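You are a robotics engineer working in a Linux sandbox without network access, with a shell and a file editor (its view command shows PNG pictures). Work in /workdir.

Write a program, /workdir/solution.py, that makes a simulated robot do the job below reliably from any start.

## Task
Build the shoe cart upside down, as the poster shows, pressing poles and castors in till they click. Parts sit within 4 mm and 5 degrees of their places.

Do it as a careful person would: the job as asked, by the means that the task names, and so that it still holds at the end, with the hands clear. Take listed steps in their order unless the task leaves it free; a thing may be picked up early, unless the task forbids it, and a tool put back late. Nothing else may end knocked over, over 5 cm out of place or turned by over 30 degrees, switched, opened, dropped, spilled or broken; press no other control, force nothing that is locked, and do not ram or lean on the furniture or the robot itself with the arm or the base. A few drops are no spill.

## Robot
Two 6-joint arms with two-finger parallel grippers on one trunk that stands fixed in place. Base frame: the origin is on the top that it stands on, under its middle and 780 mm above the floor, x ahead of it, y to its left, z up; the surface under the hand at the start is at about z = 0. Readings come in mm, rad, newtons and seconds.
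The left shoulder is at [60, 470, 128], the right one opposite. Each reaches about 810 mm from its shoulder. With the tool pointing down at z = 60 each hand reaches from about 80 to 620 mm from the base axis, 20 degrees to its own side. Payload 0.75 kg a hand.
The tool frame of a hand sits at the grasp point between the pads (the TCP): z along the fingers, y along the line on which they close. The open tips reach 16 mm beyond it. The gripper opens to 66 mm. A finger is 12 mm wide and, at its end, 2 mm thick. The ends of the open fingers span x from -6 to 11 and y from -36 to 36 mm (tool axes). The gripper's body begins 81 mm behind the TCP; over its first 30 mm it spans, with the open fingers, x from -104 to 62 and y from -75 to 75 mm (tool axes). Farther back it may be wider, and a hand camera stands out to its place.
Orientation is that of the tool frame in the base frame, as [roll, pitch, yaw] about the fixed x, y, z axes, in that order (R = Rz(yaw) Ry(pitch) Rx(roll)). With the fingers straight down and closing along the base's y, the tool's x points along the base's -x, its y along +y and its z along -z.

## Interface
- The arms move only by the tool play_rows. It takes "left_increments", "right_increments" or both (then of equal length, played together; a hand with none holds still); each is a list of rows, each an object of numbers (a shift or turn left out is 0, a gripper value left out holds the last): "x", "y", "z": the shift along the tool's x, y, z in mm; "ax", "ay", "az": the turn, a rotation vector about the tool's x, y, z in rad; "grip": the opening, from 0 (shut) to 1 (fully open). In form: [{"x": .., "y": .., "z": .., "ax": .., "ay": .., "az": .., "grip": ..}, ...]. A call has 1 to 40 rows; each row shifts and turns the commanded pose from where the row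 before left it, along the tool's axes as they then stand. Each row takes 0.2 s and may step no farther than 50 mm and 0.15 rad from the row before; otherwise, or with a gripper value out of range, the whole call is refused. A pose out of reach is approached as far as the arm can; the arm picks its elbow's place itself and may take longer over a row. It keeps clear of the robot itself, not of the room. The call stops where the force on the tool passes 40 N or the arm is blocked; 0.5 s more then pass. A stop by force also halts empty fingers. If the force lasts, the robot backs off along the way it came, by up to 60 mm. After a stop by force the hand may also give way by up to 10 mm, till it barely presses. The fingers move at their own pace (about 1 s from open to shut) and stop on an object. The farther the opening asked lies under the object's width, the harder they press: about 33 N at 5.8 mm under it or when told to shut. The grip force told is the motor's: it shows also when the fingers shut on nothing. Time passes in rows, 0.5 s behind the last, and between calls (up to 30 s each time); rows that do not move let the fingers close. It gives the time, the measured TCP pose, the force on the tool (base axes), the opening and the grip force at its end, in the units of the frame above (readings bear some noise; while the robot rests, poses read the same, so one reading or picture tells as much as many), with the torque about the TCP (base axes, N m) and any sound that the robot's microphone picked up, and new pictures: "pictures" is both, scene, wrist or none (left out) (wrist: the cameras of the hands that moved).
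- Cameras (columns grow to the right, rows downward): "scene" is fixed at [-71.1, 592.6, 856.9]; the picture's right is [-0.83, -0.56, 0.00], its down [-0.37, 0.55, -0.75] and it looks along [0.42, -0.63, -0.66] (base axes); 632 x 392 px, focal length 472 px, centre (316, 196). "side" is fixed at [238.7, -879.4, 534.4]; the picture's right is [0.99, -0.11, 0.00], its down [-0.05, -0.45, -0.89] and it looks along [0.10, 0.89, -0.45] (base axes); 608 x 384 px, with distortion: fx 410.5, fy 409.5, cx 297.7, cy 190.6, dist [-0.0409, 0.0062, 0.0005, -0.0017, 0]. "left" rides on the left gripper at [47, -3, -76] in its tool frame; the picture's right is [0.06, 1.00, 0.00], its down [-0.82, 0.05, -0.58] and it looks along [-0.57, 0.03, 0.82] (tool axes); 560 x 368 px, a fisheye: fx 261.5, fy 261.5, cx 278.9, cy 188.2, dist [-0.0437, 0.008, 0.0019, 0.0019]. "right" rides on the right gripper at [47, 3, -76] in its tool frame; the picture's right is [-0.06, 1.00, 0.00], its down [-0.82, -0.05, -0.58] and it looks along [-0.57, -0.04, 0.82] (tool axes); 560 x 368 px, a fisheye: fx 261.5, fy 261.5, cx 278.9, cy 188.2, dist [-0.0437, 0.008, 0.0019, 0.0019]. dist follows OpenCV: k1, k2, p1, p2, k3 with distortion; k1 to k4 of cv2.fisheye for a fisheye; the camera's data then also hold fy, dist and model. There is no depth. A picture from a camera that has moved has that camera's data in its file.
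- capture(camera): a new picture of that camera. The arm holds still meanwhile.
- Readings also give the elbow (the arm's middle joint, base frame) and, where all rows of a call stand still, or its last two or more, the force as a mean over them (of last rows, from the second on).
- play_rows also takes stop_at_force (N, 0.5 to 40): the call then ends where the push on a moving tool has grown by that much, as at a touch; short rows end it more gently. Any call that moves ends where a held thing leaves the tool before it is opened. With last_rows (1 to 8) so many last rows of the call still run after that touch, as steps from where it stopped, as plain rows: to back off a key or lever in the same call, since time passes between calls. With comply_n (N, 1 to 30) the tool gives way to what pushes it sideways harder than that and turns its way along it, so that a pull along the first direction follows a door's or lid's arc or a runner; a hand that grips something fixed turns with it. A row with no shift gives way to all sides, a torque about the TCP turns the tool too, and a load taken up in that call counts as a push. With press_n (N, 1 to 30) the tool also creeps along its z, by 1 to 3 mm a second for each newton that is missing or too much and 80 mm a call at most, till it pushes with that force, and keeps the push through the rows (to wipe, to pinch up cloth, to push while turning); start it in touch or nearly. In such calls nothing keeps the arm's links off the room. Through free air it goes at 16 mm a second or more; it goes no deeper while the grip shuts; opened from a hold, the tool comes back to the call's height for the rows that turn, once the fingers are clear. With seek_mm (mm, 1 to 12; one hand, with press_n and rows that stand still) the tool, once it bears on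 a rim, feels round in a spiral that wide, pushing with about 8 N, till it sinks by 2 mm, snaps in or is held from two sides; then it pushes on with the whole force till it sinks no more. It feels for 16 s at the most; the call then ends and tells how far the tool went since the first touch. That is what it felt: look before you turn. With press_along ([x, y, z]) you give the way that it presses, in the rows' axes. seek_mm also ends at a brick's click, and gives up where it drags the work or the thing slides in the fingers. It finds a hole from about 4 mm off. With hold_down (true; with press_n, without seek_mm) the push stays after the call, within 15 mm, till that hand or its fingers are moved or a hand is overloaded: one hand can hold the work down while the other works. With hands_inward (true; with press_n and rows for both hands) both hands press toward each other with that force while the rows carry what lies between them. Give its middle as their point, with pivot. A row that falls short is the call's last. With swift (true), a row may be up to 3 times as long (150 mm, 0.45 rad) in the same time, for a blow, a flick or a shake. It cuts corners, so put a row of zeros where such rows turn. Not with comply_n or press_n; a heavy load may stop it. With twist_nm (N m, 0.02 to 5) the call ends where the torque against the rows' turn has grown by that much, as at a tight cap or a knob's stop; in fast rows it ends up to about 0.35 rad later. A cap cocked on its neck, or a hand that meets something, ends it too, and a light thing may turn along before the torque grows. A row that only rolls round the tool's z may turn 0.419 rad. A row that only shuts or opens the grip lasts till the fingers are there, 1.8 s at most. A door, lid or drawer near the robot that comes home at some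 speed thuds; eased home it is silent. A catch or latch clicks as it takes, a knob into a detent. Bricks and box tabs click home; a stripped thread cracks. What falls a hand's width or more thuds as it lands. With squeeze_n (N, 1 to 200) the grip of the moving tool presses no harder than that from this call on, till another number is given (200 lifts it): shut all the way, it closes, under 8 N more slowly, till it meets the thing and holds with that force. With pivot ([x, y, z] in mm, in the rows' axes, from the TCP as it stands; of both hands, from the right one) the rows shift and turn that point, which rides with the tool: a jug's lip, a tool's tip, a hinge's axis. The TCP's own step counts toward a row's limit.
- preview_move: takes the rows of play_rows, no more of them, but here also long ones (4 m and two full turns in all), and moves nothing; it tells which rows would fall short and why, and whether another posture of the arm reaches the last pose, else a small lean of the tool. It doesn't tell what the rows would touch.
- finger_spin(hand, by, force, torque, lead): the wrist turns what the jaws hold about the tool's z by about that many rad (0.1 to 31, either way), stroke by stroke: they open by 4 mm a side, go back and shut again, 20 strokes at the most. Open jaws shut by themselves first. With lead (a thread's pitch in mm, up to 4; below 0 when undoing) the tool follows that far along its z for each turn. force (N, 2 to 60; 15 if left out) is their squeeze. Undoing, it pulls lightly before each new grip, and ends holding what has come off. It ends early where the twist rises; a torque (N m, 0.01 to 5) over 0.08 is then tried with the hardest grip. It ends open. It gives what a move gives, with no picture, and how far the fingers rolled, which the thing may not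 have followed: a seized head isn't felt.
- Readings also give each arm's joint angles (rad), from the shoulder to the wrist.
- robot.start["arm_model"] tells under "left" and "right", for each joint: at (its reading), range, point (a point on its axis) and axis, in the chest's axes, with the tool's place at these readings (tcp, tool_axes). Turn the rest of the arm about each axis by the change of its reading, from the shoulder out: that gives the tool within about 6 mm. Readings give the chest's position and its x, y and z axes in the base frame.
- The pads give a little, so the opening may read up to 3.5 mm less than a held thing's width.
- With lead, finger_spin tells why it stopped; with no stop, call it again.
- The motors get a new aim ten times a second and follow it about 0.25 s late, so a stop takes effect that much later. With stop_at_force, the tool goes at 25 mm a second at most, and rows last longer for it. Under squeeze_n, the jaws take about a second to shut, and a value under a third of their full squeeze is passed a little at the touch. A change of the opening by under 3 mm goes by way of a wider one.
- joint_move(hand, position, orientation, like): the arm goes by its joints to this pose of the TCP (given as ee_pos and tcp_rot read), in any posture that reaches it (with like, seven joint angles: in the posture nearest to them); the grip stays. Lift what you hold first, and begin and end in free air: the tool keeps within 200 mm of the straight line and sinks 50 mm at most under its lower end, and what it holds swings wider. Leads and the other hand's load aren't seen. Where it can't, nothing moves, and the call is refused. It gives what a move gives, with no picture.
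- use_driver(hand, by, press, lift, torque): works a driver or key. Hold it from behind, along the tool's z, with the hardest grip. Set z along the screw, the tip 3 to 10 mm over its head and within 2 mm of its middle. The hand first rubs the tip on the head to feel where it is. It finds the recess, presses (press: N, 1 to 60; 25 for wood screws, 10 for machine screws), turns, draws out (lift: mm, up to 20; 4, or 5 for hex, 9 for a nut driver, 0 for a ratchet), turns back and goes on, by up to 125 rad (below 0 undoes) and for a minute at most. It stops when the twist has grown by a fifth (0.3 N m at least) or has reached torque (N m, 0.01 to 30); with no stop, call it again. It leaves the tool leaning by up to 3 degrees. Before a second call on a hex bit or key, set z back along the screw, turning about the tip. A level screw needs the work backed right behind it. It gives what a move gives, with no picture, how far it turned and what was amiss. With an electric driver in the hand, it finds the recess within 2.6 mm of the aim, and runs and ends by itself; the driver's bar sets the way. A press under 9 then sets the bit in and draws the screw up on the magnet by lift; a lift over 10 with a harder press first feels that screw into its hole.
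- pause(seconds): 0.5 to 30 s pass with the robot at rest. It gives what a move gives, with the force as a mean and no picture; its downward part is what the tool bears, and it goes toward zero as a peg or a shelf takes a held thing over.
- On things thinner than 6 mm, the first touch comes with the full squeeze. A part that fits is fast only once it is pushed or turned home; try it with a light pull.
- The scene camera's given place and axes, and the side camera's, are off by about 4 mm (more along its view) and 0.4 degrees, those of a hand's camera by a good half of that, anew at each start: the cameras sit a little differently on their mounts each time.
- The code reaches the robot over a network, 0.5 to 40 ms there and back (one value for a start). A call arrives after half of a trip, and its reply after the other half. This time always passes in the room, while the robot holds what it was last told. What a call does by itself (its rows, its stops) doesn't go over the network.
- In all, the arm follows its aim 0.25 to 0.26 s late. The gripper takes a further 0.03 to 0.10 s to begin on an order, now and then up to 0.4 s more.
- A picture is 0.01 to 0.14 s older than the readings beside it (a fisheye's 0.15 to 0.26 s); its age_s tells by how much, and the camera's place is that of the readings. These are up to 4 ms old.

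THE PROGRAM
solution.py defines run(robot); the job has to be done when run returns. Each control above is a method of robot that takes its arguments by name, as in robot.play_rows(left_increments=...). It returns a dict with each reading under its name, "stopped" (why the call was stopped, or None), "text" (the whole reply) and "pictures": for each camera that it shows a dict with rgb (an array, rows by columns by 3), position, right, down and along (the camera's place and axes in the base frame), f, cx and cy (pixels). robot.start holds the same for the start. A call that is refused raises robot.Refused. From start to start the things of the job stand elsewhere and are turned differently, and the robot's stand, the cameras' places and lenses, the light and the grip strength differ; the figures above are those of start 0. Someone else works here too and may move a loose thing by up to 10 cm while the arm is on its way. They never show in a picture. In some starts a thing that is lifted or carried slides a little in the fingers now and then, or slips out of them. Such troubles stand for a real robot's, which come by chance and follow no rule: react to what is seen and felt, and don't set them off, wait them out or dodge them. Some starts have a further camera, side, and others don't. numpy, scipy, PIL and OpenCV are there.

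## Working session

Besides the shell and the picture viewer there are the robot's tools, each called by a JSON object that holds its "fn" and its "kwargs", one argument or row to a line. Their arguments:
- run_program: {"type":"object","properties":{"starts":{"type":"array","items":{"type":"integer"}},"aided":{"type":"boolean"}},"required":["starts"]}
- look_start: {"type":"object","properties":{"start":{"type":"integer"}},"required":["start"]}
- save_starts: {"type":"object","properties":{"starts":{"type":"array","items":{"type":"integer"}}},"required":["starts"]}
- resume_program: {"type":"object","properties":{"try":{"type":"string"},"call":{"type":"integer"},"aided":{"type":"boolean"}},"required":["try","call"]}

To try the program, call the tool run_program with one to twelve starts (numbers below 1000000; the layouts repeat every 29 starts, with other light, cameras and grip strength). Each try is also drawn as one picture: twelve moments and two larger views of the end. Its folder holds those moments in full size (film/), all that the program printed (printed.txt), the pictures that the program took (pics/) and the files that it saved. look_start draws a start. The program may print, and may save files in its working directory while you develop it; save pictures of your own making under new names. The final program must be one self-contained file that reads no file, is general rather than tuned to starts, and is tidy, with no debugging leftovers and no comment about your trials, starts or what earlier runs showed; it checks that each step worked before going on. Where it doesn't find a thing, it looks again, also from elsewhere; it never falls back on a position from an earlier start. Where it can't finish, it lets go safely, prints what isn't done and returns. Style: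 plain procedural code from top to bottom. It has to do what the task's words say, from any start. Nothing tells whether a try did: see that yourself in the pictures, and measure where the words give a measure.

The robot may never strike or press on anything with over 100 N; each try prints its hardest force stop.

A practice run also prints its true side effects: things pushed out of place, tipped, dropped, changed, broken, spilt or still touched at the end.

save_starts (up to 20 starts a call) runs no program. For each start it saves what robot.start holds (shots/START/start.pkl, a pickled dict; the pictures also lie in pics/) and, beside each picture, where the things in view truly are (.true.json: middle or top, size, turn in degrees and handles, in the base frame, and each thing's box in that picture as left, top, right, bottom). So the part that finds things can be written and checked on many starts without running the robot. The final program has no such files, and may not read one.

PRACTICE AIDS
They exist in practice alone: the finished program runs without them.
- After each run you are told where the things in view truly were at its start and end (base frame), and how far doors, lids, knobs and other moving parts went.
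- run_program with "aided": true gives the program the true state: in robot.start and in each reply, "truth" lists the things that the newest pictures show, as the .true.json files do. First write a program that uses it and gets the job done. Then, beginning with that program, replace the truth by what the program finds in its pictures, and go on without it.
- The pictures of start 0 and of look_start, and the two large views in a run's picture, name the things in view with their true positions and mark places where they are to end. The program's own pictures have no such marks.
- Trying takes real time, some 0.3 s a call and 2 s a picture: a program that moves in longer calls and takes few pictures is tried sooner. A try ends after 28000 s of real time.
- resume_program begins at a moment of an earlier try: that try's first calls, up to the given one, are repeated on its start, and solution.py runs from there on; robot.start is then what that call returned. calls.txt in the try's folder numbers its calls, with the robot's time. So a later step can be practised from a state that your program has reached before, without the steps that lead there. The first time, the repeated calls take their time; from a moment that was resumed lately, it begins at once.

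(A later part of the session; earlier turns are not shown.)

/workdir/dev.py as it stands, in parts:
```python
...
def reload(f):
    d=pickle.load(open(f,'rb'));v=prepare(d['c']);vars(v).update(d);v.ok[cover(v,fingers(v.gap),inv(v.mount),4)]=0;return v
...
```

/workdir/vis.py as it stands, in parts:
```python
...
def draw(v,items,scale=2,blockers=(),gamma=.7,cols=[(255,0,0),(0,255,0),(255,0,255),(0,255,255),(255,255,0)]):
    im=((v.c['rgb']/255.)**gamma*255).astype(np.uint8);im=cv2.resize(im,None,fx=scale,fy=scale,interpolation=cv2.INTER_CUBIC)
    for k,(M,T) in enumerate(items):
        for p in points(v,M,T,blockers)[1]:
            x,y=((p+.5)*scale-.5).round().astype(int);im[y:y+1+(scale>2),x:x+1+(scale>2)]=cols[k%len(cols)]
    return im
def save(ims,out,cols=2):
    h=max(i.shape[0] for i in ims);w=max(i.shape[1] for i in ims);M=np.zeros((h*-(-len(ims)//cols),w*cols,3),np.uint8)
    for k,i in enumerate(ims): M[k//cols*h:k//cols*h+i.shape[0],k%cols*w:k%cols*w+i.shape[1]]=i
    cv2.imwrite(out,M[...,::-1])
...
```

```bash
cd /workdir; cat base.py core.py mot.py
```

```text
import numpy as np, cv2, pickle, os
from scipy.spatial.transform import Rotation as Rot
norm=np.linalg.norm
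def unit(v): 
    v=np.asarray(v,float); return v/np.maximum(norm(v,axis=-1,keepdims=True),1e-12)
def rot(w): return Rot.from_rotvec(w).as_matrix()
def rvec(R): return Rot.from_matrix(R).as_rotvec()
def Rx(a): return rot([a,0,0])
def Ry(a): return rot([0,a,0])
def Rz(a): return rot([0,0,a])
def frame(R=np.eye(3),p=(0,0,0)):
    T=np.eye(4);T[:3,:3]=R;T[:3,3]=p;return T
inv=np.linalg.inv
def apply(T,P): return np.asarray(P,float)@T[:3,:3].T+T[:3,3]
D=np.radians
DOWN=np.diag([-1.,1,-1])
SH={'left':np.array([60,470,128.]),'right':np.array([60,-470,128.])}
SG={'left':-1,'right':1}
L1,L2,L3,BEND=305.94,300.,199.7,0.1974
LO=np.array([-3.054,-1.815,0.035,-3.054,-1.8326,-3.054]);HI=np.array([3.054,1.2217,3.1067,3.054,2.199,3.054])
def fk(h,q,full=False):
    s=SG[h];A=Rz(s*q[0])
    e=SH[h]+A@Ry(q[1]+BEND)@[0,0,L1]
    B=A@Ry(q[1]+q[2]);w=e+B@[0,0,L2]
    C=B@Rz(s*q[3]);R=C@Ry(q[4])@Rz(s*q[5])
    T=frame(R,w+R@[0,0,L3])
    if full: return T,[SH[h],SH[h],e,w,w,w],[s*np.array([0,0,1.]),A[:,1],A[:,1],s*B[:,2],C[:,1],s*R[:,2]]
    return T
def ik(h,T):
    s=SG[h];w=T[:3,3]-L3*T[:3,2]-SH[h];d=norm(w)
    if d>597 or d<120: return []
    yaw=np.arctan2(w[1],w[0]);el=np.arctan2(np.hypot(w[0],w[1]),w[2])
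    a=np.arccos((L1*L1+d*d-L2*L2)/(2*L1*d));b=np.arccos((L2*L2+d*d-L1*L1)/(2*L2*d))
    q1=el-a-BEND;q2=el+b-q1
    M=(Rz(yaw)@Ry(q1+q2)).T@T[:3,:3];out=[]
    for g in (1,-1):
        q=np.array([s*yaw,q1,q2,s*np.arctan2(g*M[1,2],g*M[0,2]),g*np.arccos(np.clip(M[2,2],-1,1)),s*np.arctan2(g*M[2,1],-g*M[2,0])])
        if (q>LO+.03).all() and (q<HI-.03).all(): out.append(q)
    return out
def joints(r,h): return np.delete(np.array(r[h+'_joint angles'],float),2)
def pose(r,h): return frame(Rot.from_euler('xyz',r[h+'_tcp_rot']).as_matrix(),r[h+'_ee_pos'])
def cam_frame(c):
    R=np.array([c['right'],c['down'],c['along']],float).T
    u,_,v=np.linalg.svd(R);return frame(u@v,c['position'])
def project(c,P):
    """camera-frame points to pixels"""
    P=np.asarray(P,float);x,y,z=P[...,0],P[...,1],P[...,2];k=c.get('dist')
    if c.get('model')=='fisheye':
        r=np.hypot(x,y)+1e-9;t=np.arctan2(r,z);t2=t*t
        s=t*(1+t2*(k[0]+t2*(k[1]+t2*(k[2]+t2*k[3]))))/r;u,v=x*s,y*s
    else:
        z=np.maximum(z,1);u,v=x/z,y/z
        if k is not None:
            r2=u*u+v*v;s=1+r2*(k[0]+r2*(k[1]+r2*k[4]))
            u,v=u*s+2*k[2]*u*v+k[3]*(r2+2*u*u),v*s+k[2]*(r2+2*v*v)+2*k[3]*u*v
    return np.stack([c['cx']+c['f']*u,c['cy']+c.get('fy',c['f'])*v],-1)
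def rays(c,uv):
    uv=np.asarray(uv,float);u=(uv[...,0]-c['cx'])/c['f'];v=(uv[...,1]-c['cy'])/c.get('fy',c['f']);k=c.get('dist')
    if c.get('model')=='fisheye':
        d=np.hypot(u,v)+1e-9;t=d.copy()
        for _ in range(8):
            t2=t*t;t=d/(1+t2*(k[0]+t2*(k[1]+t2*(k[2]+t2*k[3]))))
        return np.stack([u/d*np.sin(t),v/d*np.sin(t),np.cos(t)],-1)
    if k is not None:
        u0,v0=u,v
        for _ in range(6):
            r2=u*u+v*v;s=1+r2*(k[0]+r2*(k[1]+r2*k[4]));u,v=u0/s,v0/s
    return unit(np.stack([u,v,np.ones_like(u)],-1))
def rows_along(Ts):
    out=[]
    for A,B in zip(Ts,Ts[1:]):
        d=inv(A)@B;w=rvec(d[:3,:3])
        out.append(dict(zip(('x','y','z','ax','ay','az'),map(float,[*d[:3,3],*w]))))
    return out
def line(A,B,step=45,astep=.14):
    w=rvec(A[:3,:3].T@B[:3,:3]);d=B[:3,3]-A[:3,3]
    n=int(max(1,np.ceil(norm(d)/step),np.ceil(norm(w)/astep)))
    return [frame(A[:3,:3]@rot(w*i/n),A[:3,3]+d*i/n) for i in range(n+1)]
def aim(az,dip,roll=0):
    """tool pointing to azimuth az, dip below the horizon, camera below"""
    return Rz(az)@Ry(np.pi/2+dip)@Rz(roll)
from vis import *
from scipy.optimize import least_squares
BACKLASH=D([.25,.14,.13,.22,.15,.5])
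CAL_SPREAD=np.array([.02,.008,.008,.04,.04,.04,.001,.001, 1.5,1.5,3,.003,.003, 4,4,3,.003,.003])
CAL_MEAN=np.r_[np.zeros(6),-.0004,-.001,np.zeros(10)]
S=NS()
WHITE,BLUE=shelf(8.3),shelf(6.4)
SOCKETS=np.array([(sx*166.2,sy*101.3,34.) for sx,sy in ((1,1),(-1,1),(-1,-1),(1,-1))])
def log(*a): print('[%d]'%S.calls,*[np.round(x,1) if isinstance(x,np.ndarray) else round(x,2) if isinstance(x,float) else x for x in a])
def begin(robot):
    S.robot=robot;S.r=dict(robot.start);S.calls=0;S.trace=[]
    S.q={h:joints(S.r,h) for h in SH};S.cal={h:CAL_MEAN.copy() for h in SH};S.sights=[]
    S.mount={h:inv(pose(S.r,h))@cam_frame(S.r['pictures'][h]) for h in SH} if 'left' in S.r.get('pictures',{}) else {}
def call(name,**k):
    r=getattr(S.robot,name)(**k);S.calls+=1
    S.r={**S.r,'pictures':{},'sound':None,**r}
    for h in SH:
        q=joints(S.r,h);S.q[h]=np.clip(S.q[h],q-BACKLASH,q+BACKLASH)
    S.trace.append((name,k,{a:b for a,b in S.r.items() if a not in('pictures',)}))
    return S.r
def true_pose(h,q,c):
    a,b=q[1]+BEND,q[1]+q[2];reach=np.sin(b)*L2*1.35+110*(np.sin(b)*np.cos(q[4])+np.cos(b)*np.sin(q[4])*np.cos(q[3]))
    sag=np.array([0,c[6]*(reach+2.1*L1*np.sin(a)),c[7]*reach,0,0,0])*.00981
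    return frame(rot([c[16],c[17],0]),SH[h]+c[13:16])@frame(p=-SH[h])@fk(h,q+c[:6]+sag)@twist(np.r_[c[8:13],0])
def hand(h): return true_pose(h,S.q[h],S.cal[h])
def gap_between(A,B): return np.r_[B[:3,3]-A[:3,3],rvec(B[:3,:3]@A[:3,:3].T)]
def postures(h,T):
    out=[]
    for q in ik(h,T):
        for _ in range(3):
            sols=ik(h,fk(h,q)@inv(true_pose(h,q,S.cal[h]))@T)
            if not sols: break
            q=min(sols,key=lambda s:norm(s-q))
        else: out.append(q)
    return out
def swing(h,q):
    T=fk(h,q)
    return call('joint_move',hand=h,position=T[:3,3].tolist(),orientation=Rot.from_matrix(T[:3,:3]).as_euler('xyz').tolist(),like=np.insert(q,2,0).tolist())
def goto(h,T):
    q=min(postures(h,T),key=lambda q:norm(q-S.q[h]));return swing(h,q)
def play(h,rows,**k): return call('play_rows',**{h+'_increments':rows},**k)
def slide(h,T,step=30,**k):
    A=pose(S.r,h);E=A[:3,:3]@hand(h)[:3,:3].T;g=gap_between(hand(h),T)
    return play(h,rows_along(line(A,frame(rot(E@g[3:])@A[:3,:3],A[:3,3]+E@g[:3]),step,.1)),**k)
def settle(h,T,tol=.8,n=6):
    for i in range(n):
        g=gap_between(hand(h),T)
        if norm(g[:3])<tol and norm(g[3:])<.012*tol: break
        slide(h,T)
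    return i
def grip(h,gap,**k): return play(h,[dict(grip=float(np.clip(gap/66,0,1)))],**k)
def snap(h):
    call('pause',seconds=.5);pic=call('capture',camera=h)['pictures'][h];v=prepare(pic)
    v.h,v.q,v.hand=h,S.q[h].copy(),hand(h);v.T=v.hand@S.mount[h];v.n=S.calls;v.sig=np.array([2,2,2,.008,.008,.008]);v.gap=S.r[h+'_finger_gap']
    v.ok[cover(v,fingers(v.gap),inv(S.mount[h]),4)]=0
    return v
def sight(v,names,span):
    items=[(S.models[n],inv(v.T)@S.at[n]) for n in names]
    w,_=shift_search(v,items,span)
    F=fit([(v,M) for M,_ in items],lambda x:[twist(x)@T for _,T in items],[15]*3+[.1]*3,np.r_[0,0,0,w],(10,8,6,4))
    for n,(M,T) in zip(names,items):
        T=twist(F.x)@T;G=fit([(v,M)],lambda x:[twist(x)@T],[15]*3+[.05]*3,None,(6,4,3,2,2))
        log('sight',v.h,n,G.score,G.seen[0],F.x[:3],np.degrees(F.x[3:]))
        if G.score>.5 and G.seen[0,0]>40:
            S.sights.append((v.h,v.q,n,twist(G.x)@T,np.linalg.cholesky(inv(6*G.cov+np.diag([1,1,1,.004,.004,.004])**2)).T))
def calibrate():
    names=list(S.guess);spread=np.r_[CAL_SPREAD,CAL_SPREAD,np.tile([6,6,6,.06,.06,.06],len(names))]
    def unpack(x):
        x=x*spread;return {h:CAL_MEAN+x[18*i:18*i+18] for i,h in enumerate(SH)},{n:S.guess[n]@twist(x[36+6*i:42+6*i]) for i,n in enumerate(names)}
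    def misfit(x):
        cal,at=unpack(x);out=[x]
        for h,q,n,Z,L in S.sights:
            E=inv(true_pose(h,q,cal[h])@S.mount[h])@at[n]@inv(Z);e=L@np.r_[E[:3,3],rvec(E[:3,:3])]
            out.append(e/(1+e@e/30)**.35)
        return np.concatenate(out)
    R=least_squares(misfit,getattr(S,'x',np.zeros(len(spread))),max_nfev=6);S.x=R.x
    cal,at=unpack(S.x);S.cal=cal;S.at.update(at);return R.fun[len(spread):].reshape(-1,6)
def view_pose(eye,target,roll=0,lift=20):
    d=unit(np.subtract(target,eye));R=aim(np.arctan2(d[1],d[0]),np.arcsin(-d[2]),roll)@Ry(D(lift))
    return frame(R,eye)
from core import *
def lead(q,way):
    """how far the command has to lie beyond the joints: gravity, and friction against the way they last went"""
    a,b=q[1]+BEND,q[1]+q[2];sa,sb,cb=np.sin(a),np.sin(b),np.cos(b)
    w=sb*np.cos(q[4])+cb*np.sin(q[4])*np.cos(q[3])
    g=np.array([0,1.2*sa+sb+.27*w,sb+.27*w,sb*np.sin(q[3])*np.sin(q[4]),sb*np.cos(q[3])*np.cos(q[4])+cb*np.sin(q[4]),0])
    return (g*[0,-14.5,0,6,-4.8,0]+[0,0,-6.5,0,0,0]+way*([3.2,8,5.7,3.2,4,4.5]+np.abs(g)*[0,7,2.5,3,0,0]))/1000
def spaced(h,qs,step):
    out=[qs[0]]
    for a,b in zip(qs,qs[1:]):
        Ts=[fk(h,a+(b-a)*f) for f in np.linspace(0,1,9)];g=np.array([gap_between(A,B) for A,B in zip(Ts,Ts[1:])])
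        n=int(np.ceil(max(8*norm(g[:,:3],axis=1).max()/step,8*norm(g[:,3:],axis=1).max()/min(.13,step/200),np.abs(b-a).max()/.16,1e-3)))
        out+=[a+(b-a)*(i+1)/n for i in range(n)]
    return out
def drive(h,qs,step=42,**k):
    """play the command through the joint positions qs"""
    qs=spaced(h,[S.cmd[h]]+list(qs),step);rows=rows_along([fk(h,q) for q in qs])
    for i in range(0,len(rows),40):
        r=play(h,rows[i:i+40],**k)
        if r['stopped']: log('stopped',r['stopped']);S.cmd[h]=joints(r,h)+lead(joints(r,h),0);return False
    S.cmd[h]=qs[-1];return True
def follow(h,qs,step=42,**k):
    out=[];last=joints(S.r,h)
    for q in qs:
        way=np.clip((q-last)/.002,-1,1);out+=[q+lead(q,way)+way*BACKLASH];last=q
    return drive(h,out,step,**k)
def near(h,T,q=None):
    q=S.q[h] if q is None else q
    sols=[s for s in postures(h,T) if s[4]>0]
    return min(sols,key=lambda s:norm(s-q)) if sols else None
def straight(h,T,step=20,**k):
    qs=[near(h,A) for A in line(hand(h),T,step,.1)[1:]]
    return follow(h,qs,step*1.5,**k)
def err(h,T):
    g=gap_between(hand(h),T);return np.r_[g[:3],np.degrees(g[3:])]
def show(r=None):
    t=(r or S.r)['text'];print('   ',' | '.join(l for l in t.split('\n') if not any(w in l for w in('left_' if S.h=='right' else 'right_','chest','elbow','truth')))[:900])
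def jacobian(h,q):
    T,P,A=fk(h,q,True);A=np.array(A);return np.vstack([np.cross(A,T[:3,3]-np.array(P)).T/1000,A.T])
STIFF=np.array([100,200,400,72,125,30.])
def push(h,q,F,step=6):
    return drive(h,[q+lead(q,0)+jacobian(h,q).T@np.r_[F,0,0,0]/STIFF],step)
def up(T,z): return frame(p=(0,0,z))@T
def back(T,z): return T@frame(p=(0,0,-z))
```

```bash
cd /workdir; cat vis.py see.py dev.py mont.py tab.py
```

```text
from base import *
from scipy.spatial import ConvexHull
from types import SimpleNamespace as NS
def ring(r,z,n=24,c=(0,0),a0=0,a1=2*np.pi):
    a=np.linspace(a0,a1,n,endpoint=a1-a0<6.2)
    return np.c_[c[0]+r*np.cos(a),c[1]+r*np.sin(a),np.full(n,float(z))]
def convex(*pts,sharp=True):
    P=np.vstack(pts);H=ConvexHull(P);E=[]
    for f,(tri,nb) in enumerate(zip(H.simplices,H.neighbors)):
        for k in range(3):
            g=nb[k]
            if g>f and H.equations[f,:3]@H.equations[g,:3]<.9999:
                E.append(np.r_[P[tri[(k+1)%3]],P[tri[(k+2)%3]],H.equations[f,:3],H.equations[g,:3]])
    E=np.array(E).reshape(-1,4,3);c=P.mean(0)
    return NS(planes=np.unique(H.equations.round(5),axis=0),edges=E,sharp=sharp&((E[:,2]*E[:,3]).sum(1)<.6),centre=c,radius=norm(P-c,axis=1).max(),pts=P)
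def curve(P,n,closed=True):
    Q=np.roll(P,-1,0);E=np.stack([P,Q,np.broadcast_to(n,P.shape)],1)
    return E if closed else E[:-1]
def model(solids,curves=(),step=3.):
    return NS(solids=solids,curves=np.vstack(curves) if len(curves) else np.zeros((0,3,3)),step=step)
def hidden(M,eye,P,slack=1.):
    """which points (model frame) have one of the model's solids between them and the eye"""
    out=np.zeros(len(P),bool);d=P-eye;L=norm(d,axis=1);d=d/L[:,None]
    for s in M.solids:
        c=s.centre-eye;near=np.flatnonzero(c@c-(d@c)**2<s.radius**2)
        if not len(near): continue
        den=d[near]@s.planes[:,:3].T;num=-(s.planes[:,:3]@eye+s.planes[:,3]+.15)
        t=num/np.where(np.abs(den)<1e-9,1e-9,den)
        t0=np.where(den<0,t,0).max(1);t1=np.where(den>=0,t,1e9).min(1)
        out[near]|=(t0<t1)&(t0<L[near]-slack)
    return out
def outline(M,eye,step=None):
    """visible edge points, their tangents (inside on the left) and whether they are on the silhouette"""
    step=step or M.step
    A,B,O=[],[],[]
    for s in M.solids:
        E=s.edges;v=eye-E[:,0];fa=(v*E[:,2]).sum(1)>0;fb=(v*E[:,3]).sum(1)>0
        k=(fa!=fb)|(fa&fb&s.sharp);a,b=E[k,0],E[k,1]
        flip=((np.cross(b-a,v[k])*(s.centre-a)).sum(1)<0)[:,None]
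        A.append(np.where(flip,b,a));B.append(np.where(flip,a,b));O.append((fa!=fb)[k])
    C=M.curves;k=(unit(eye-C[:,0])*C[:,2]).sum(1)>.12
    A=np.vstack(A+[C[k,0]]);B=np.vstack(B+[C[k,1]]);O=np.concatenate(O+[np.zeros(k.sum(),bool)])
    L=norm(B-A,axis=1);n=np.maximum(1,np.round(L/step)).astype(int);i=np.repeat(np.arange(len(A)),n)
    f=(np.arange(len(i))-np.repeat(np.cumsum(n)-n,n)+.5)/n[i]
    P=A[i]+(B-A)[i]*f[:,None];k=~hidden(M,eye,P)
    return P[k],unit(B-A)[i][k],O[i][k],(L/n)[i][k]
def sample(img,uv):
    s=uv.shape[:-1];m=uv.reshape(-1,2).astype(np.float32);n=len(m)
    m=np.concatenate([m,np.zeros((-n%512,2),np.float32)]).reshape(-1,512,2)
    if n==0: return np.zeros(s+img.shape[2:],np.float32)
    return cv2.remap(img,m,None,cv2.INTER_LINEAR).reshape((-1,)+img.shape[2:])[:n].reshape(s+img.shape[2:])
def prepare(pic):
    rgb=cv2.GaussianBlur(pic['rgb'].astype(np.float32),(0,0),.7)
    R,G,B=rgb.transpose(2,0,1)
    col=cv2.GaussianBlur(np.dstack([2*(R-B),3*G-1.5*(R+B)]),(0,0),.7)
    v=NS(c=pic,T=cam_frame(pic),rgb=rgb,feat=np.dstack([rgb.mean(2),col]),level=cv2.GaussianBlur(rgb.mean(2),(0,0),4)+25)
    ok=np.zeros(rgb.shape[:2],np.uint8);ok[3:-3,3:-3]=1
    if pic.get('model')=='fisheye':
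        yy,xx=np.mgrid[:ok.shape[0],:ok.shape[1]];ok[np.hypot(xx-pic['cx'],yy-pic['cy'])>272]=0
    v.ok=ok.astype(np.float32);return v
def points(v,M,T,blockers=(),step=None):
    """model edge points of M at camera-frame pose T: 3D, pixels, outward normals, silhouette flag, weight"""
    P,t,o,L=outline(M,inv(T)[:3,3],step);Pc=apply(T,P);uv=project(v.c,Pc)
    d=project(v.c,Pc+t@T[:3,:3].T*.1)-uv;s=norm(d,axis=1)
    k=(sample(v.ok,uv)>.9)&(Pc[:,2]>5)&(s>.01)
    for B,TB in blockers:
        Ti=inv(TB);k[k]&=~hidden(B,Ti[:3,3],apply(Ti,Pc[k]))
    d=unit(d[k]);return P[k],uv[k],np.c_[d[:,1],-d[:,0]]*-1,o[k],np.minimum(L[k]*s[k]*10/4,1)
def strength(v,uv,n,reach):
    s=np.arange(-reach-1,reach+1.1,.5);q=uv[:,None]+n[:,None]*s[:,None];t=n[:,None,::-1]*[1,-1]
    f=(sample(v.feat,q)+sample(v.feat,q+t)+sample(v.feat,q-t))/3
    return s[2:-2],norm(f[:,4:]-f[:,:-4],axis=2)/2*(sample(v.ok,q[:,2:-2])>.9)/(sample(v.level,uv)[:,None]+1e-3)
def match(v,uv,n,reach):
    s,g=strength(v,uv,n,reach+.5)
    peak=(g[:,1:-1]>=g[:,:-2])&(g[:,1:-1]>g[:,2:])&(g[:,1:-1]>.012)
    w=peak*g[:,1:-1]/(g[:,1:-1]+.08)*np.exp(-.5*(s[1:-1]/(.6*reach))**2)
    j=w.argmax(1)+1;i=np.arange(len(j));a,b,c=g[i,j-1],g[i,j],g[i,j+1]
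    return s[j]+.25*(a-c)/np.minimum(a-2*b+c,-1e-6),peak[i,j-1]*b/(b+.04)
def twist(x): return frame(rot(x[3:6]),x[:3])
def fit(terms,place,sig,x=None,reaches=(6,4,3,2,2),blockers=None):
    """terms: (view, model); place(x): each model's pose in its camera's frame; sig: prior spread of x."""
    sig=np.asarray(sig,float);x=np.zeros(len(sig)) if x is None else np.array(x,float)
    for reach in reaches:
        Ts=place(x);Js=[];rs=[];ws=[];full=[]
        dTs=[place(x+np.eye(len(x))[j]*sig[j]*1e-3) for j in range(len(x))]
        for k,((v,M),T) in enumerate(zip(terms,Ts)):
            P,uv,n,o,w0=points(v,M,T,blockers(k,Ts) if blockers else ())
            if not len(P): full.append((0,0));continue
            r,w=match(v,uv,n,reach);r=np.where(w>0,r,0)
            Q=np.stack([apply(d[k],P) for d in dTs]);Js.append((((project(v.c,Q)-uv)*n).sum(2)*1e3).T)
            rs.append(r);ws.append(w*w0);full.append(((w*w0*np.exp(-r*r/2)).sum(),w0.sum()))
        if not Js: return NS(x=x,H=np.eye(len(x)),score=0,seen=np.array(full),cov=np.diag(sig**2))
        J,r,w=np.vstack(Js),np.concatenate(rs),np.concatenate(ws);dx=np.zeros(len(x))
        for c in (reach,reach/2,reach/3.5,reach/3.5):
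            W=w/(1+((r-J@dx)/max(c,.6))**2)**2/(1+reach/4)**2
            H=J.T@(J*W[:,None]);dx=np.linalg.solve(H+np.eye(len(x)),J.T@(W*r)-x/sig)
        x=x+dx*sig
    full=np.array(full)
    return NS(x=x,H=H,score=full[:,0].sum()/max(full[:,1].sum(),1),seen=full,cov=inv(H+np.eye(len(x)))*np.outer(sig,sig))
def shift_search(v,items,span,blockers=()):
    """picture shift (as a camera turn) that best lays the models on the picture's edges"""
    gx=cv2.Sobel(v.feat,-1,1,0)/8/v.level[...,None];gy=cv2.Sobel(v.feat,-1,0,1)/8/v.level[...,None]
    G=cv2.GaussianBlur(np.dstack([(gx*gx).sum(2),(gx*gy).sum(2),(gy*gy).sum(2)]),(0,0),1.2)*v.ok[...,None]
    G=G/(G[...,0]+G[...,2]+.03**2)[...,None]
    Q=[];N=[];W=[]
    for M,T in items:
        P,uv,n,o,w=points(v,M,T,blockers);Q.append(apply(T,P));N.append(n);W.append(w)
    Q,N,W=np.vstack(Q),np.vstack(N),np.concatenate(W);k=slice(None,None,max(1,len(Q)//250));Q,N,W=Q[k],N[k],W[k]
    a=np.arange(-span,span+1e-6,.009);ws=np.stack(np.meshgrid(a,a,np.arange(-span,span+1e-6,.02)),-1).reshape(-1,3)
    ws=ws[norm(ws,axis=1)<=span]
    g=sample(G,project(v.c,np.einsum('hij,nj->hni',rot(ws),Q)))
    nx,ny=N.T;s=((g[...,0]-g[...,2])*(nx*nx-ny*ny)+4*g[...,1]*nx*ny)@W/W.sum()
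    return ws[s.argmax()],s.max()
def draw(v,items,scale=2,blockers=(),gamma=.7,cols=[(255,0,0),(0,255,0),(255,0,255),(0,255,255),(255,255,0)]):
    im=((v.c['rgb']/255.)**gamma*255).astype(np.uint8);im=cv2.resize(im,None,fx=scale,fy=scale,interpolation=cv2.INTER_CUBIC)
    for k,(M,T) in enumerate(items):
        for p in points(v,M,T,blockers)[1]:
            x,y=((p+.5)*scale-.5).round().astype(int);im[y:y+1+(scale>2),x:x+1+(scale>2)]=cols[k%len(cols)]
    return im
def save(ims,out,cols=2):
    h=max(i.shape[0] for i in ims);w=max(i.shape[1] for i in ims);M=np.zeros((h*-(-len(ims)//cols),w*cols,3),np.uint8)
    for k,i in enumerate(ims): M[k//cols*h:k//cols*h+i.shape[0],k%cols*w:k%cols*w+i.shape[1]]=i
    cv2.imwrite(out,M[...,::-1])
def load(f):
    import json
    c=json.load(open(f.replace('.png','.json')));c['rgb']=cv2.imread(f)[...,::-1].copy();return c
def shelf(hole,ax=166.2,ay=101.3,rb=13.4,rim=24.2,rc=13.,low=1.):
    S=[(sx*ax,sy*ay) for sx,sy in ((1,1),(-1,1),(-1,-1),(1,-1))]
    body=[ring(rc-(low if z==0 else 0),z,7,(np.sign(c[0])*(180-rc),np.sign(c[1])*(115-rc)),k*np.pi/2,(k+1)*np.pi/2) for k,c in enumerate(S) for z in (0,rim)]
    return model([convex(*body,sharp=False)]+[convex(ring(rb,rim,20,c),ring(rb,34,20,c)) for c in S],[curve(ring(hole,33,16,c),(0,0,1)) for c in S],5.)
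FINGER=[np.array([(8.4,0,17),(-1.5,0,17),(8.4,1.5,17),(-1.5,1.5,17),(21,6,-38),(21,21,-38),(-19,6.5,-57),(-19,22,-57),(10,6,-60)]),
        np.vstack([(ring(12,y,12)+[14,-48,0])[:,[0,2,1]] for y in (7.5,30)]),
        np.array([(x,y,z) for x in (-19,23) for y in (7,28) for z in (-57,-75)],float)]
def fingers(gap): return [P*[1,s,1]+[0,s*gap/2,0] for s in (1,-1) for P in FINGER]
def cover(v,pieces,T,grow=3):
    m=np.zeros(v.ok.shape,np.uint8);f=np.linspace(0,1,5)[:,None,None,None]
    for P in pieces:
        Q=apply(T,(P[:,None]*f+P[None]*(1-f)).reshape(-1,3))
        cv2.fillConvexPoly(m,cv2.convexHull(project(v.c,Q).round().astype(np.int32)),1)
    return cv2.dilate(m,cv2.getStructuringElement(cv2.MORPH_ELLIPSE,(2*grow+1,)*2))>0
def wrist(r,h):
    v=prepare(r['pictures'][h]);v.mount=inv(pose(r,h))@v.T
    v.ok[cover(v,fingers(r[h+'_finger_gap']),inv(v.mount),5)]=0
    return v
def mount_of(r,h):
    v=prepare(r['pictures'][h]);m=inv(pose(r,h))@v.T
    M=model([convex(P,sharp=False) for P in fingers(r[h+'_finger_gap'])]);v.ok[cover(v,[P for k,P in enumerate(fingers(r[h+'_finger_gap'])) if k%3],inv(m),12)]=0
    pl=lambda x:[inv(frame(p=x)@m)]
    best=max((fit([(v,M)],pl,[1.5]*3,x0,(5,4,3,2,2)) for x0 in [(0,0,0),(2,0,0),(-2,0,0),(0,2,0),(0,-2,0)]),key=lambda F:F.score)
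    return best
from mot import *
def thing(name,M,T,sig): return NS(name=name,M=M,T=T,sig=np.array(sig,float))
def edge_field(v):
    if not hasattr(v,'G'):
        gx=cv2.Sobel(v.feat,-1,1,0)/8/v.level[...,None];gy=cv2.Sobel(v.feat,-1,0,1)/8/v.level[...,None]
        G=cv2.GaussianBlur(np.dstack([(gx*gx).sum(2),(gx*gy).sum(2),(gy*gy).sum(2)]),(0,0),1.2)*v.ok[...,None]
        v.G=G/(G[...,0]+G[...,2]+.03**2)[...,None]
    return v.G
def agreement(views,M,T,tries,blockers=(),n=120):
    """how well the edges of M, as they look at T, lie on the pictures' edges at each of the nearby poses"""
    total,weight=0,1e-6
    for v in views:
        C=inv(v.T);P,uv,nm,o,w=points(v,M,C@T,[(B,C@TB) for B,TB in blockers])
        if not len(P): continue
        k=np.linspace(0,len(P)-1,min(n,len(P))).astype(int);w=w[k]*len(P)/len(k);A=C@tries
        g=sample(edge_field(v),project(v.c,np.einsum('hij,nj->hni',A[:,:3,:3],P[k])+A[:,None,:3,3]));nx,ny=nm[k].T
        total=total+((g[...,0]-g[...,2])*(nx*nx-ny*ny)+4*g[...,1]*nx*ny)@w;weight+=w.sum()
    return total/weight+np.zeros(len(tries))
def resolve(views,things,blockers=(),reaches=(6,4,3,2,2)):
    """fit the things' and the cameras' poses together"""
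    pairs=[(i,j) for i in range(len(views)) for j in range(len(things))];nv=len(views)
    def poses(x): return [inv(v.T@twist(x[6*i:6*i+6])) for i,v in enumerate(views)],[t.T@twist(x[6*(nv+j):6*(nv+j)+6]) for j,t in enumerate(things)]
    def place(x):
        C,T=poses(x);return [C[i]@T[j] for i,j in pairs]
    def others(k,Ts):
        i,j=pairs[k];C=Ts[k]@inv(things[j].T)
        return [(t.M,Ts[k-j+m]) for m,t in enumerate(things) if m!=j]+[(B,inv(views[i].T)@T) for B,T in blockers]
    F=fit([(views[i],things[j].M) for i,j in pairs],place,np.concatenate([v.sig for v in views]+[t.sig for t in things]),None,reaches,others)
    C,F.T=poses(F.x);F.cams=[inv(c) for c in C];F.seen=F.seen.reshape(nv,len(things),2);F.good=F.seen[...,0].sum(0)/np.maximum(F.seen[...,1].sum(0),1);return F
def grid(*axes): return np.stack(np.meshgrid(*axes,indexing='ij'),-1).reshape(-1,len(axes))
def twists(X):
    T=np.tile(np.eye(4),(len(X),1,1));T[:,:3,:3]=rot(X[:,3:]);T[:,:3,3]=X[:,:3];return T
def hand_model(gap): return model([convex(P,sharp=False) for P in fingers(gap)+[grid((-25,25),(-76,76),(-88,-117)),grid((-42,20),(-25,25),(-117,-235)),grid((-120,-40),(-22,22),(-150,-103)),grid((25,62),(-10,10),(-100,-78))]])
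from see import *
import faulthandler,sys
np.set_printoptions(suppress=True,linewidth=200)
def dev_begin(robot,limit=900):
    faulthandler.dump_traceback_later(limit,exit=True,file=open('watchdog.txt','w'));sys.stdout=open('out.txt','w',buffering=1);begin(robot)
def truth(name): return [t for t in S.r['truth'] if t['name']==name]
def tpose(t,dz=0): return frame(Rz(D(t['yaw'])),np.array(t['centre'])+[0,0,dz])
def checkpoint(name='state.pkl'): pickle.dump({k:v for k,v in vars(S).items() if k not in('robot',)},open(name,'wb'))
def restore(path):
    r,rb=S.r,S.robot;vars(S).update(pickle.load(open('/workdir/runs/'+path,'rb')));S.r={**S.r,**r};S.trace=[]
def dev_calibrate():
    for h in SH:
        m=mount_of(S.r,h);log('mount',m.x,m.score);S.mount[h]=frame(p=m.x)@S.mount[h]
    S.models={'white':WHITE,'blue':BLUE}
    S.guess={n:tpose(truth(n+' cart shelf')[0],-17) for n in S.models};S.at=dict(S.guess)
    c=S.at['white'][:3,3]
    S.cmd={}
    for a in SH: S.cmd[a]=joints(S.r,a);swing(a,S.cmd[a])
    for h in ('right','left'):
        home=S.q[h].copy();s=SG[h];tgt=c+[0,0 if s>0 else 130,0]
        for k,(eye,roll) in enumerate([((280,-130,260),0),((450,-170,230),0),((170,-60,220),0),((330,-60,160),-1.2),((200,-250,330),0),((420,-130,340),0.5),((520,-170,150),0),((150,-130,150),0)]):
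            T=view_pose(np.array(eye)*[1,s,1]+[0,(0 if s>0 else 100),0],tgt,roll*s);q=near(h,T)
            if q is None or q[4]<.3: log('no ik',eye);continue
            log(np.degrees(q));follow(h,[q]);sight(keep(snap(h)),['white','blue'],.14 if k<2 else .08);R=calibrate()
        follow(h,[home])
    log('res',norm(R,axis=1));
    for h in SH: log(h,np.degrees(S.cal[h][:6]),S.cal[h][8:11],S.cal[h][13:16])
    for n in S.at: log(n,S.at[n][:3,3],np.degrees(rvec(S.at[n][:3,:3])))
def keep(v,name=None):
    pickle.dump(dict(c=v.c,T=v.T,hand=v.hand,q=v.q,h=v.h,gap=v.gap,mount=S.mount[v.h],truth=S.r.get('truth')),open('view_%s.pkl'%(name or '%03d'%S.calls),'wb'));return v
def reload(f):
    d=pickle.load(open(f,'rb'));v=prepare(d['c']);vars(v).update(d);v.ok[cover(v,fingers(v.gap),inv(v.mount),4)]=0;return v
def ortho(v,z,x0,x1,y0,y1,s=1.):
    X,Y=np.meshgrid(np.arange(x0,x1,s),np.arange(y1,y0,-s));P=apply(inv(v.T),np.dstack([X,Y,np.full_like(X,z,float)]))
    uv=project(v.c,P);im=sample(v.c['rgb'].astype(np.float32),uv)*(sample(v.ok,uv)[...,None]*.8+.2);im=((im/255)**.7*255).astype(np.uint8)
    for x in range(int(np.ceil(x0/50))*50,int(x1),50):
        for y in range(int(np.ceil(y0/50))*50,int(y1),50):
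            p=(int((x-x0)/s),int((y1-y)/s));cv2.drawMarker(im,p,(255,0,0),0,5)
            if x%100==0 and y%100==0: cv2.putText(im,'%d,%d'%(x,y),p,0,.35,(255,255,0))
    return im
def anchor(names=('white','blue')):
    """dev: recalibrate with the shelves pinned to the truth"""
    import core
    spread=np.r_[CAL_SPREAD,CAL_SPREAD]
    def misfit(x):
        cal={h:CAL_MEAN+(x*spread)[18*i:18*i+18] for i,h in enumerate(SH)};out=[x]
        for h,q,n,Z,L in S.sights:
            E=inv(true_pose(h,q,cal[h])@S.mount[h])@S.guess[n]@inv(Z);e=L@np.r_[E[:3,3],rvec(E[:3,:3])];out.append(e/(1+e@e/30)**.35)
        return np.concatenate(out)
    x=least_squares(misfit,S.x[:36],max_nfev=10).x*spread;S.cal={h:CAL_MEAN+x[18*i:18*i+18] for i,h in enumerate(SH)};S.at.update(S.guess)
POLE=model([convex(ring(8,0,20),ring(8,260,20)),convex(ring(5.5,260,16),ring(5.5,302,16),ring(3.5,308,16))],step=4.)
def tell(*names):
    call('capture',camera='scene')
    for t in S.r['truth']:
        if any(n in t['name'] for n in names): print('     ',{k:v for k,v in t.items() if k not in('box','size','handles')})
def quality(h,q):
    if q is None: return -9
    return min((q-LO).min()*2,(HI-q).min()*2,q[4]-.1,(q[2]-.15))
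def castor(r=21.,w=17.3,rh=23.5,a0=82,a1=280,off=12.,rb=10.5,zb=32.,rs=4.5,zs=47.):
    side=lambda P:P[:,[0,2,1]]
    parts=[convex(side(ring(r,-w,28)),side(ring(r,w,28))),convex(*[side(ring(rh,y,17,(0,0),D(a0),D(a1))) for y in(-w,w)],sharp=False),
           convex(ring(rb,-14,16,(-off,0)),ring(rb,-zb,16,(-off,0))),convex(ring(rs,-zb,10,(-off,0)),ring(rs,-zs,10,(-off,0)))]
    return model(parts,step=2.5)
CASTOR=castor()
import sys
from PIL import Image, ImageDraw
import numpy as np
def mont(files,out,cols=2,scale=1.0,crop=None,gamma=0.7):
    ims=[]
    for f in files:
        im=Image.open(f).convert('RGB')
        if crop: im=im.crop(crop)
        a=(np.asarray(im)/255.)**gamma
        im=Image.fromarray((a*255).astype('uint8'))
        im=im.resize((int(im.width*scale),int(im.height*scale)),Image.BICUBIC)
        ImageDraw.Draw(im).text((3,3),f.split('/')[-1],fill=(255,255,0))
        ims.append(im)
    w=max(i.width for i in ims);h=max(i.height for i in ims)
    M=Image.new('RGB',(w*cols,h*((len(ims)+cols-1)//cols)))
    for i,im in enumerate(ims): M.paste(im,((i%cols)*w,(i//cols)*h))
    M.save(out)
if __name__=='__main__':
    import argparse
    p=argparse.ArgumentParser();p.add_argument('files',nargs='+');p.add_argument('-o',default='v/a.png');p.add_argument('-c',type=int,default=2);p.add_argument('-s',type=float,default=1);p.add_argument('--crop',default=None);p.add_argument('-g',type=float,default=0.7)
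    a=p.parse_args(); mont(a.files,a.o,a.c,a.s,tuple(map(int,a.crop.split(','))) if a.crop else None,a.g)
import json,glob,sys,pickle
def things(s):
    T={}
    for f in glob.glob(f'shots/{s}/pics/*.true.json'):
        for t in json.load(open(f))['things']:
            T[(t['name'],tuple(t['centre']))]=t
    return sorted(T.values(),key=lambda t:(t['name'],t['centre']))
if __name__=='__main__':
  for s in range(0,30):
    T=things(s)
    d=pickle.load(open(f'shots/{s}/start.pkl','rb'))
    print('==',s,list(d['pictures']), d['chest position'], d['arm_model']['left']['point'][1])
    for nm in ['white cart shelf','blue cart shelf','cart pole','castor sleeve','castor']:
        print('  ',nm[:8].ljust(8),' | '.join('%d,%d,%d y%d t%d'%(*t['centre'],t['yaw'],t['tilt']) for t in T if t['name']==nm))
```

View /workdir/runs/019_start0/film.png

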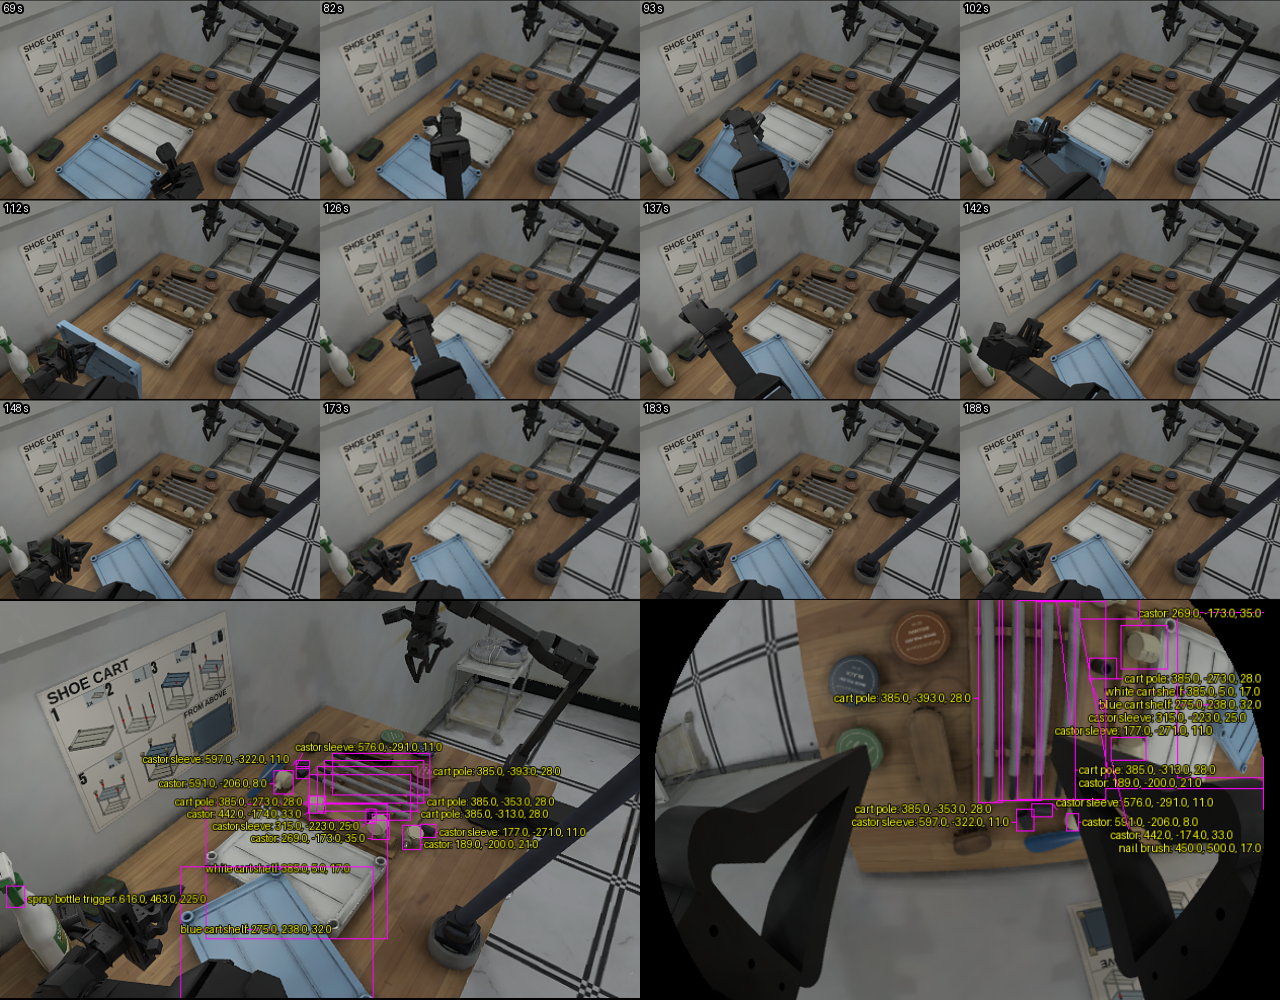

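```bash
cd /workdir; cat runs/019_start0/calls.txt | sed -n 44,86p | cut -c1-200; python -c "
from dev import *
ims=[]
for n in ('051','072','081'):
    v=reload('runs/019_start0/view_%s.pkl'%n);ims.append(draw(v,[],1))
import glob
fs=sorted(glob.glob('runs/019_start0/pics/*scene.png'));print(fs)
for f in fs[5:8]: ims.append(((cv2.imread(f)[...,::-1]/255.)**.7*255).astype(np.uint8))
save(ims,'v/a.png',3)"
```

```text
44 76.7 s play_rows
45 77.8 s play_rows
46 78.9 s play_rows
47 80.3 s play_rows
48 81.0 s play_rows
49 82.0 s play_rows
50 83.0 s pause
51 83.1 s capture
52 87.0 s play_rows
53 88.1 s pause
54 88.1 s capture
55 91.7 s play_rows
56 92.7 s pause
57 92.8 s capture
58 96.3 s play_rows
59 97.4 s pause
60 97.4 s capture
61 101.2 s play_rows
62 102.2 s pause
63 102.3 s capture
64 106.2 s play_rows
65 107.3 s pause
66 107.3 s capture
67 111.3 s play_rows
68 112.3 s pause
69 112.3 s capture
70 113.3 s play_rows
71 114.3 s pause
72 114.4 s capture
73 115.3 s play_rows
74 116.9 s play_rows
75 118.0 s play_rows
76 118.1 s capture
77 119.2 s play_rows
78 123.2 s play_rows
79 125.7 s play_rows
80 126.8 s pause
81 126.8 s capture
82 128.4 s play_rows
83 129.4 s pause
84 129.4 s capture
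85 129.5 s capture
86 132.7 s play_rows
['runs/019_start0/pics/069_scene.png', 'runs/019_start0/pics/072_scene.png', 'runs/019_start0/pics/075_scene.png', 'runs/019_start0/pics/078_scene.png', 'runs/019_start0/pics/081_scene.png', 'runs/019_start0/pics/084_scene.png', 'runs/019_start0/pics/091_scene.png', 'runs/019_start0/pics/101_scene.png', 'runs/019_start0/pics/103_scene.png', 'runs/019_start0/pics/107_scene.png', 'runs/019_start0/pics/110_scene.png', 'runs/019_start0/pics/113_scene.png', 'runs/019_start0/pics/116_scene.png', 'runs/019_start0/pics/119_scene.png', 'runs/019_start0/pics/122_scene.png', 'runs/019_start0/pics/127_scene.png', 'runs/019_start0/pics/130_scene.png', 'runs/019_start0/pics/133_scene.png', 'runs/019_start0/pics/136_scene.png']
```

View /workdir/v/a.png

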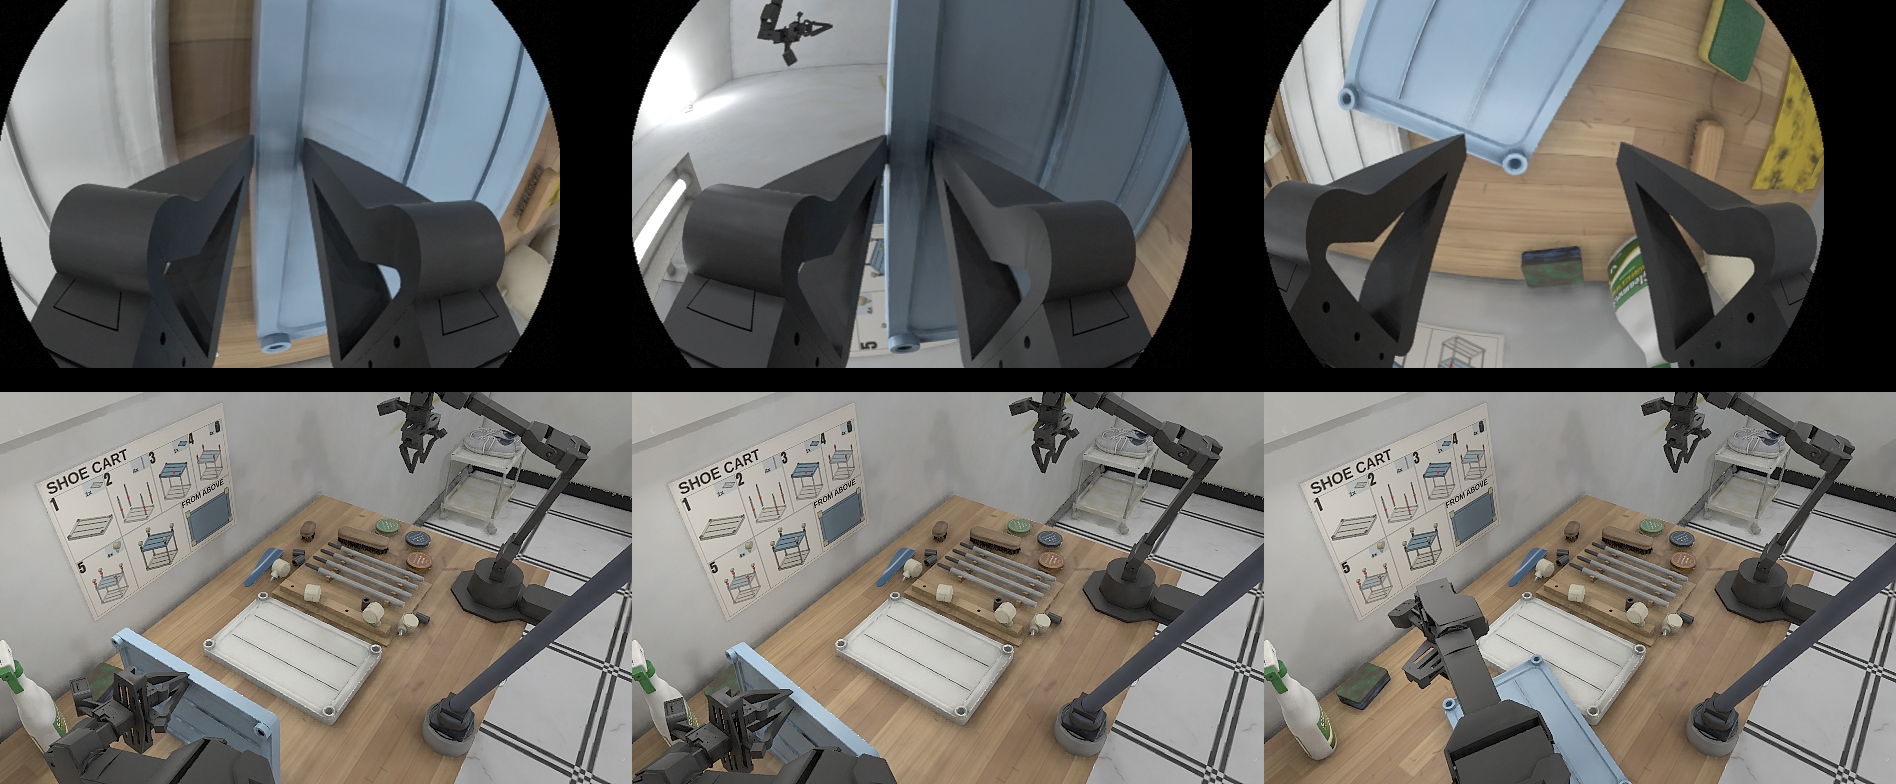

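```bash
cd /workdir
ls runs/010_start0 runs/003_start0/pics runs/005_start0/pics | head -70; python mont.py shots/0/pics/*side.png shots/3/pics/*scene.png -s 1.5 -c 2; ls shots/0/pics
```

```text
runs/003_start0/pics:
000_left.json
000_left.png
000_right.json
000_right.png
000_scene.json
000_scene.png
000_side.json
000_side.png
001_right.json
001_right.png
005_right.json
005_right.png
007_right.json
007_right.png
008_right.json
008_right.png
009_right.json
009_right.png
010_right.json
010_right.png
012_right.json
012_right.png
013_right.json
013_right.png
014_right.json
014_right.png
015_right.json
015_right.png
015_scene.json
015_scene.png
016_left.json
016_left.png
017_left.json
017_left.png
020_left.json
020_left.png
021_left.json
021_left.png
021_scene.json
021_scene.png

runs/005_start0/pics:
000_left.json
000_left.png
000_right.json
000_right.png
000_scene.json
000_scene.png
000_side.json
000_side.png
002_right.json
002_right.png
006_right.json
006_right.png
009_right.json
009_right.png
013_right.json
013_right.png
017_right.json
017_right.png
020_right.json
020_right.png
024_right.json
024_right.png
028_right.json
028_right.png
032_right.json
032_right.png
036_right.json
000_left.json
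000_left.png
000_left.true.json
000_right.json
000_right.png
000_right.true.json
000_scene.json
000_scene.png
000_scene.true.json
000_side.json
000_side.png
000_side.true.json
```

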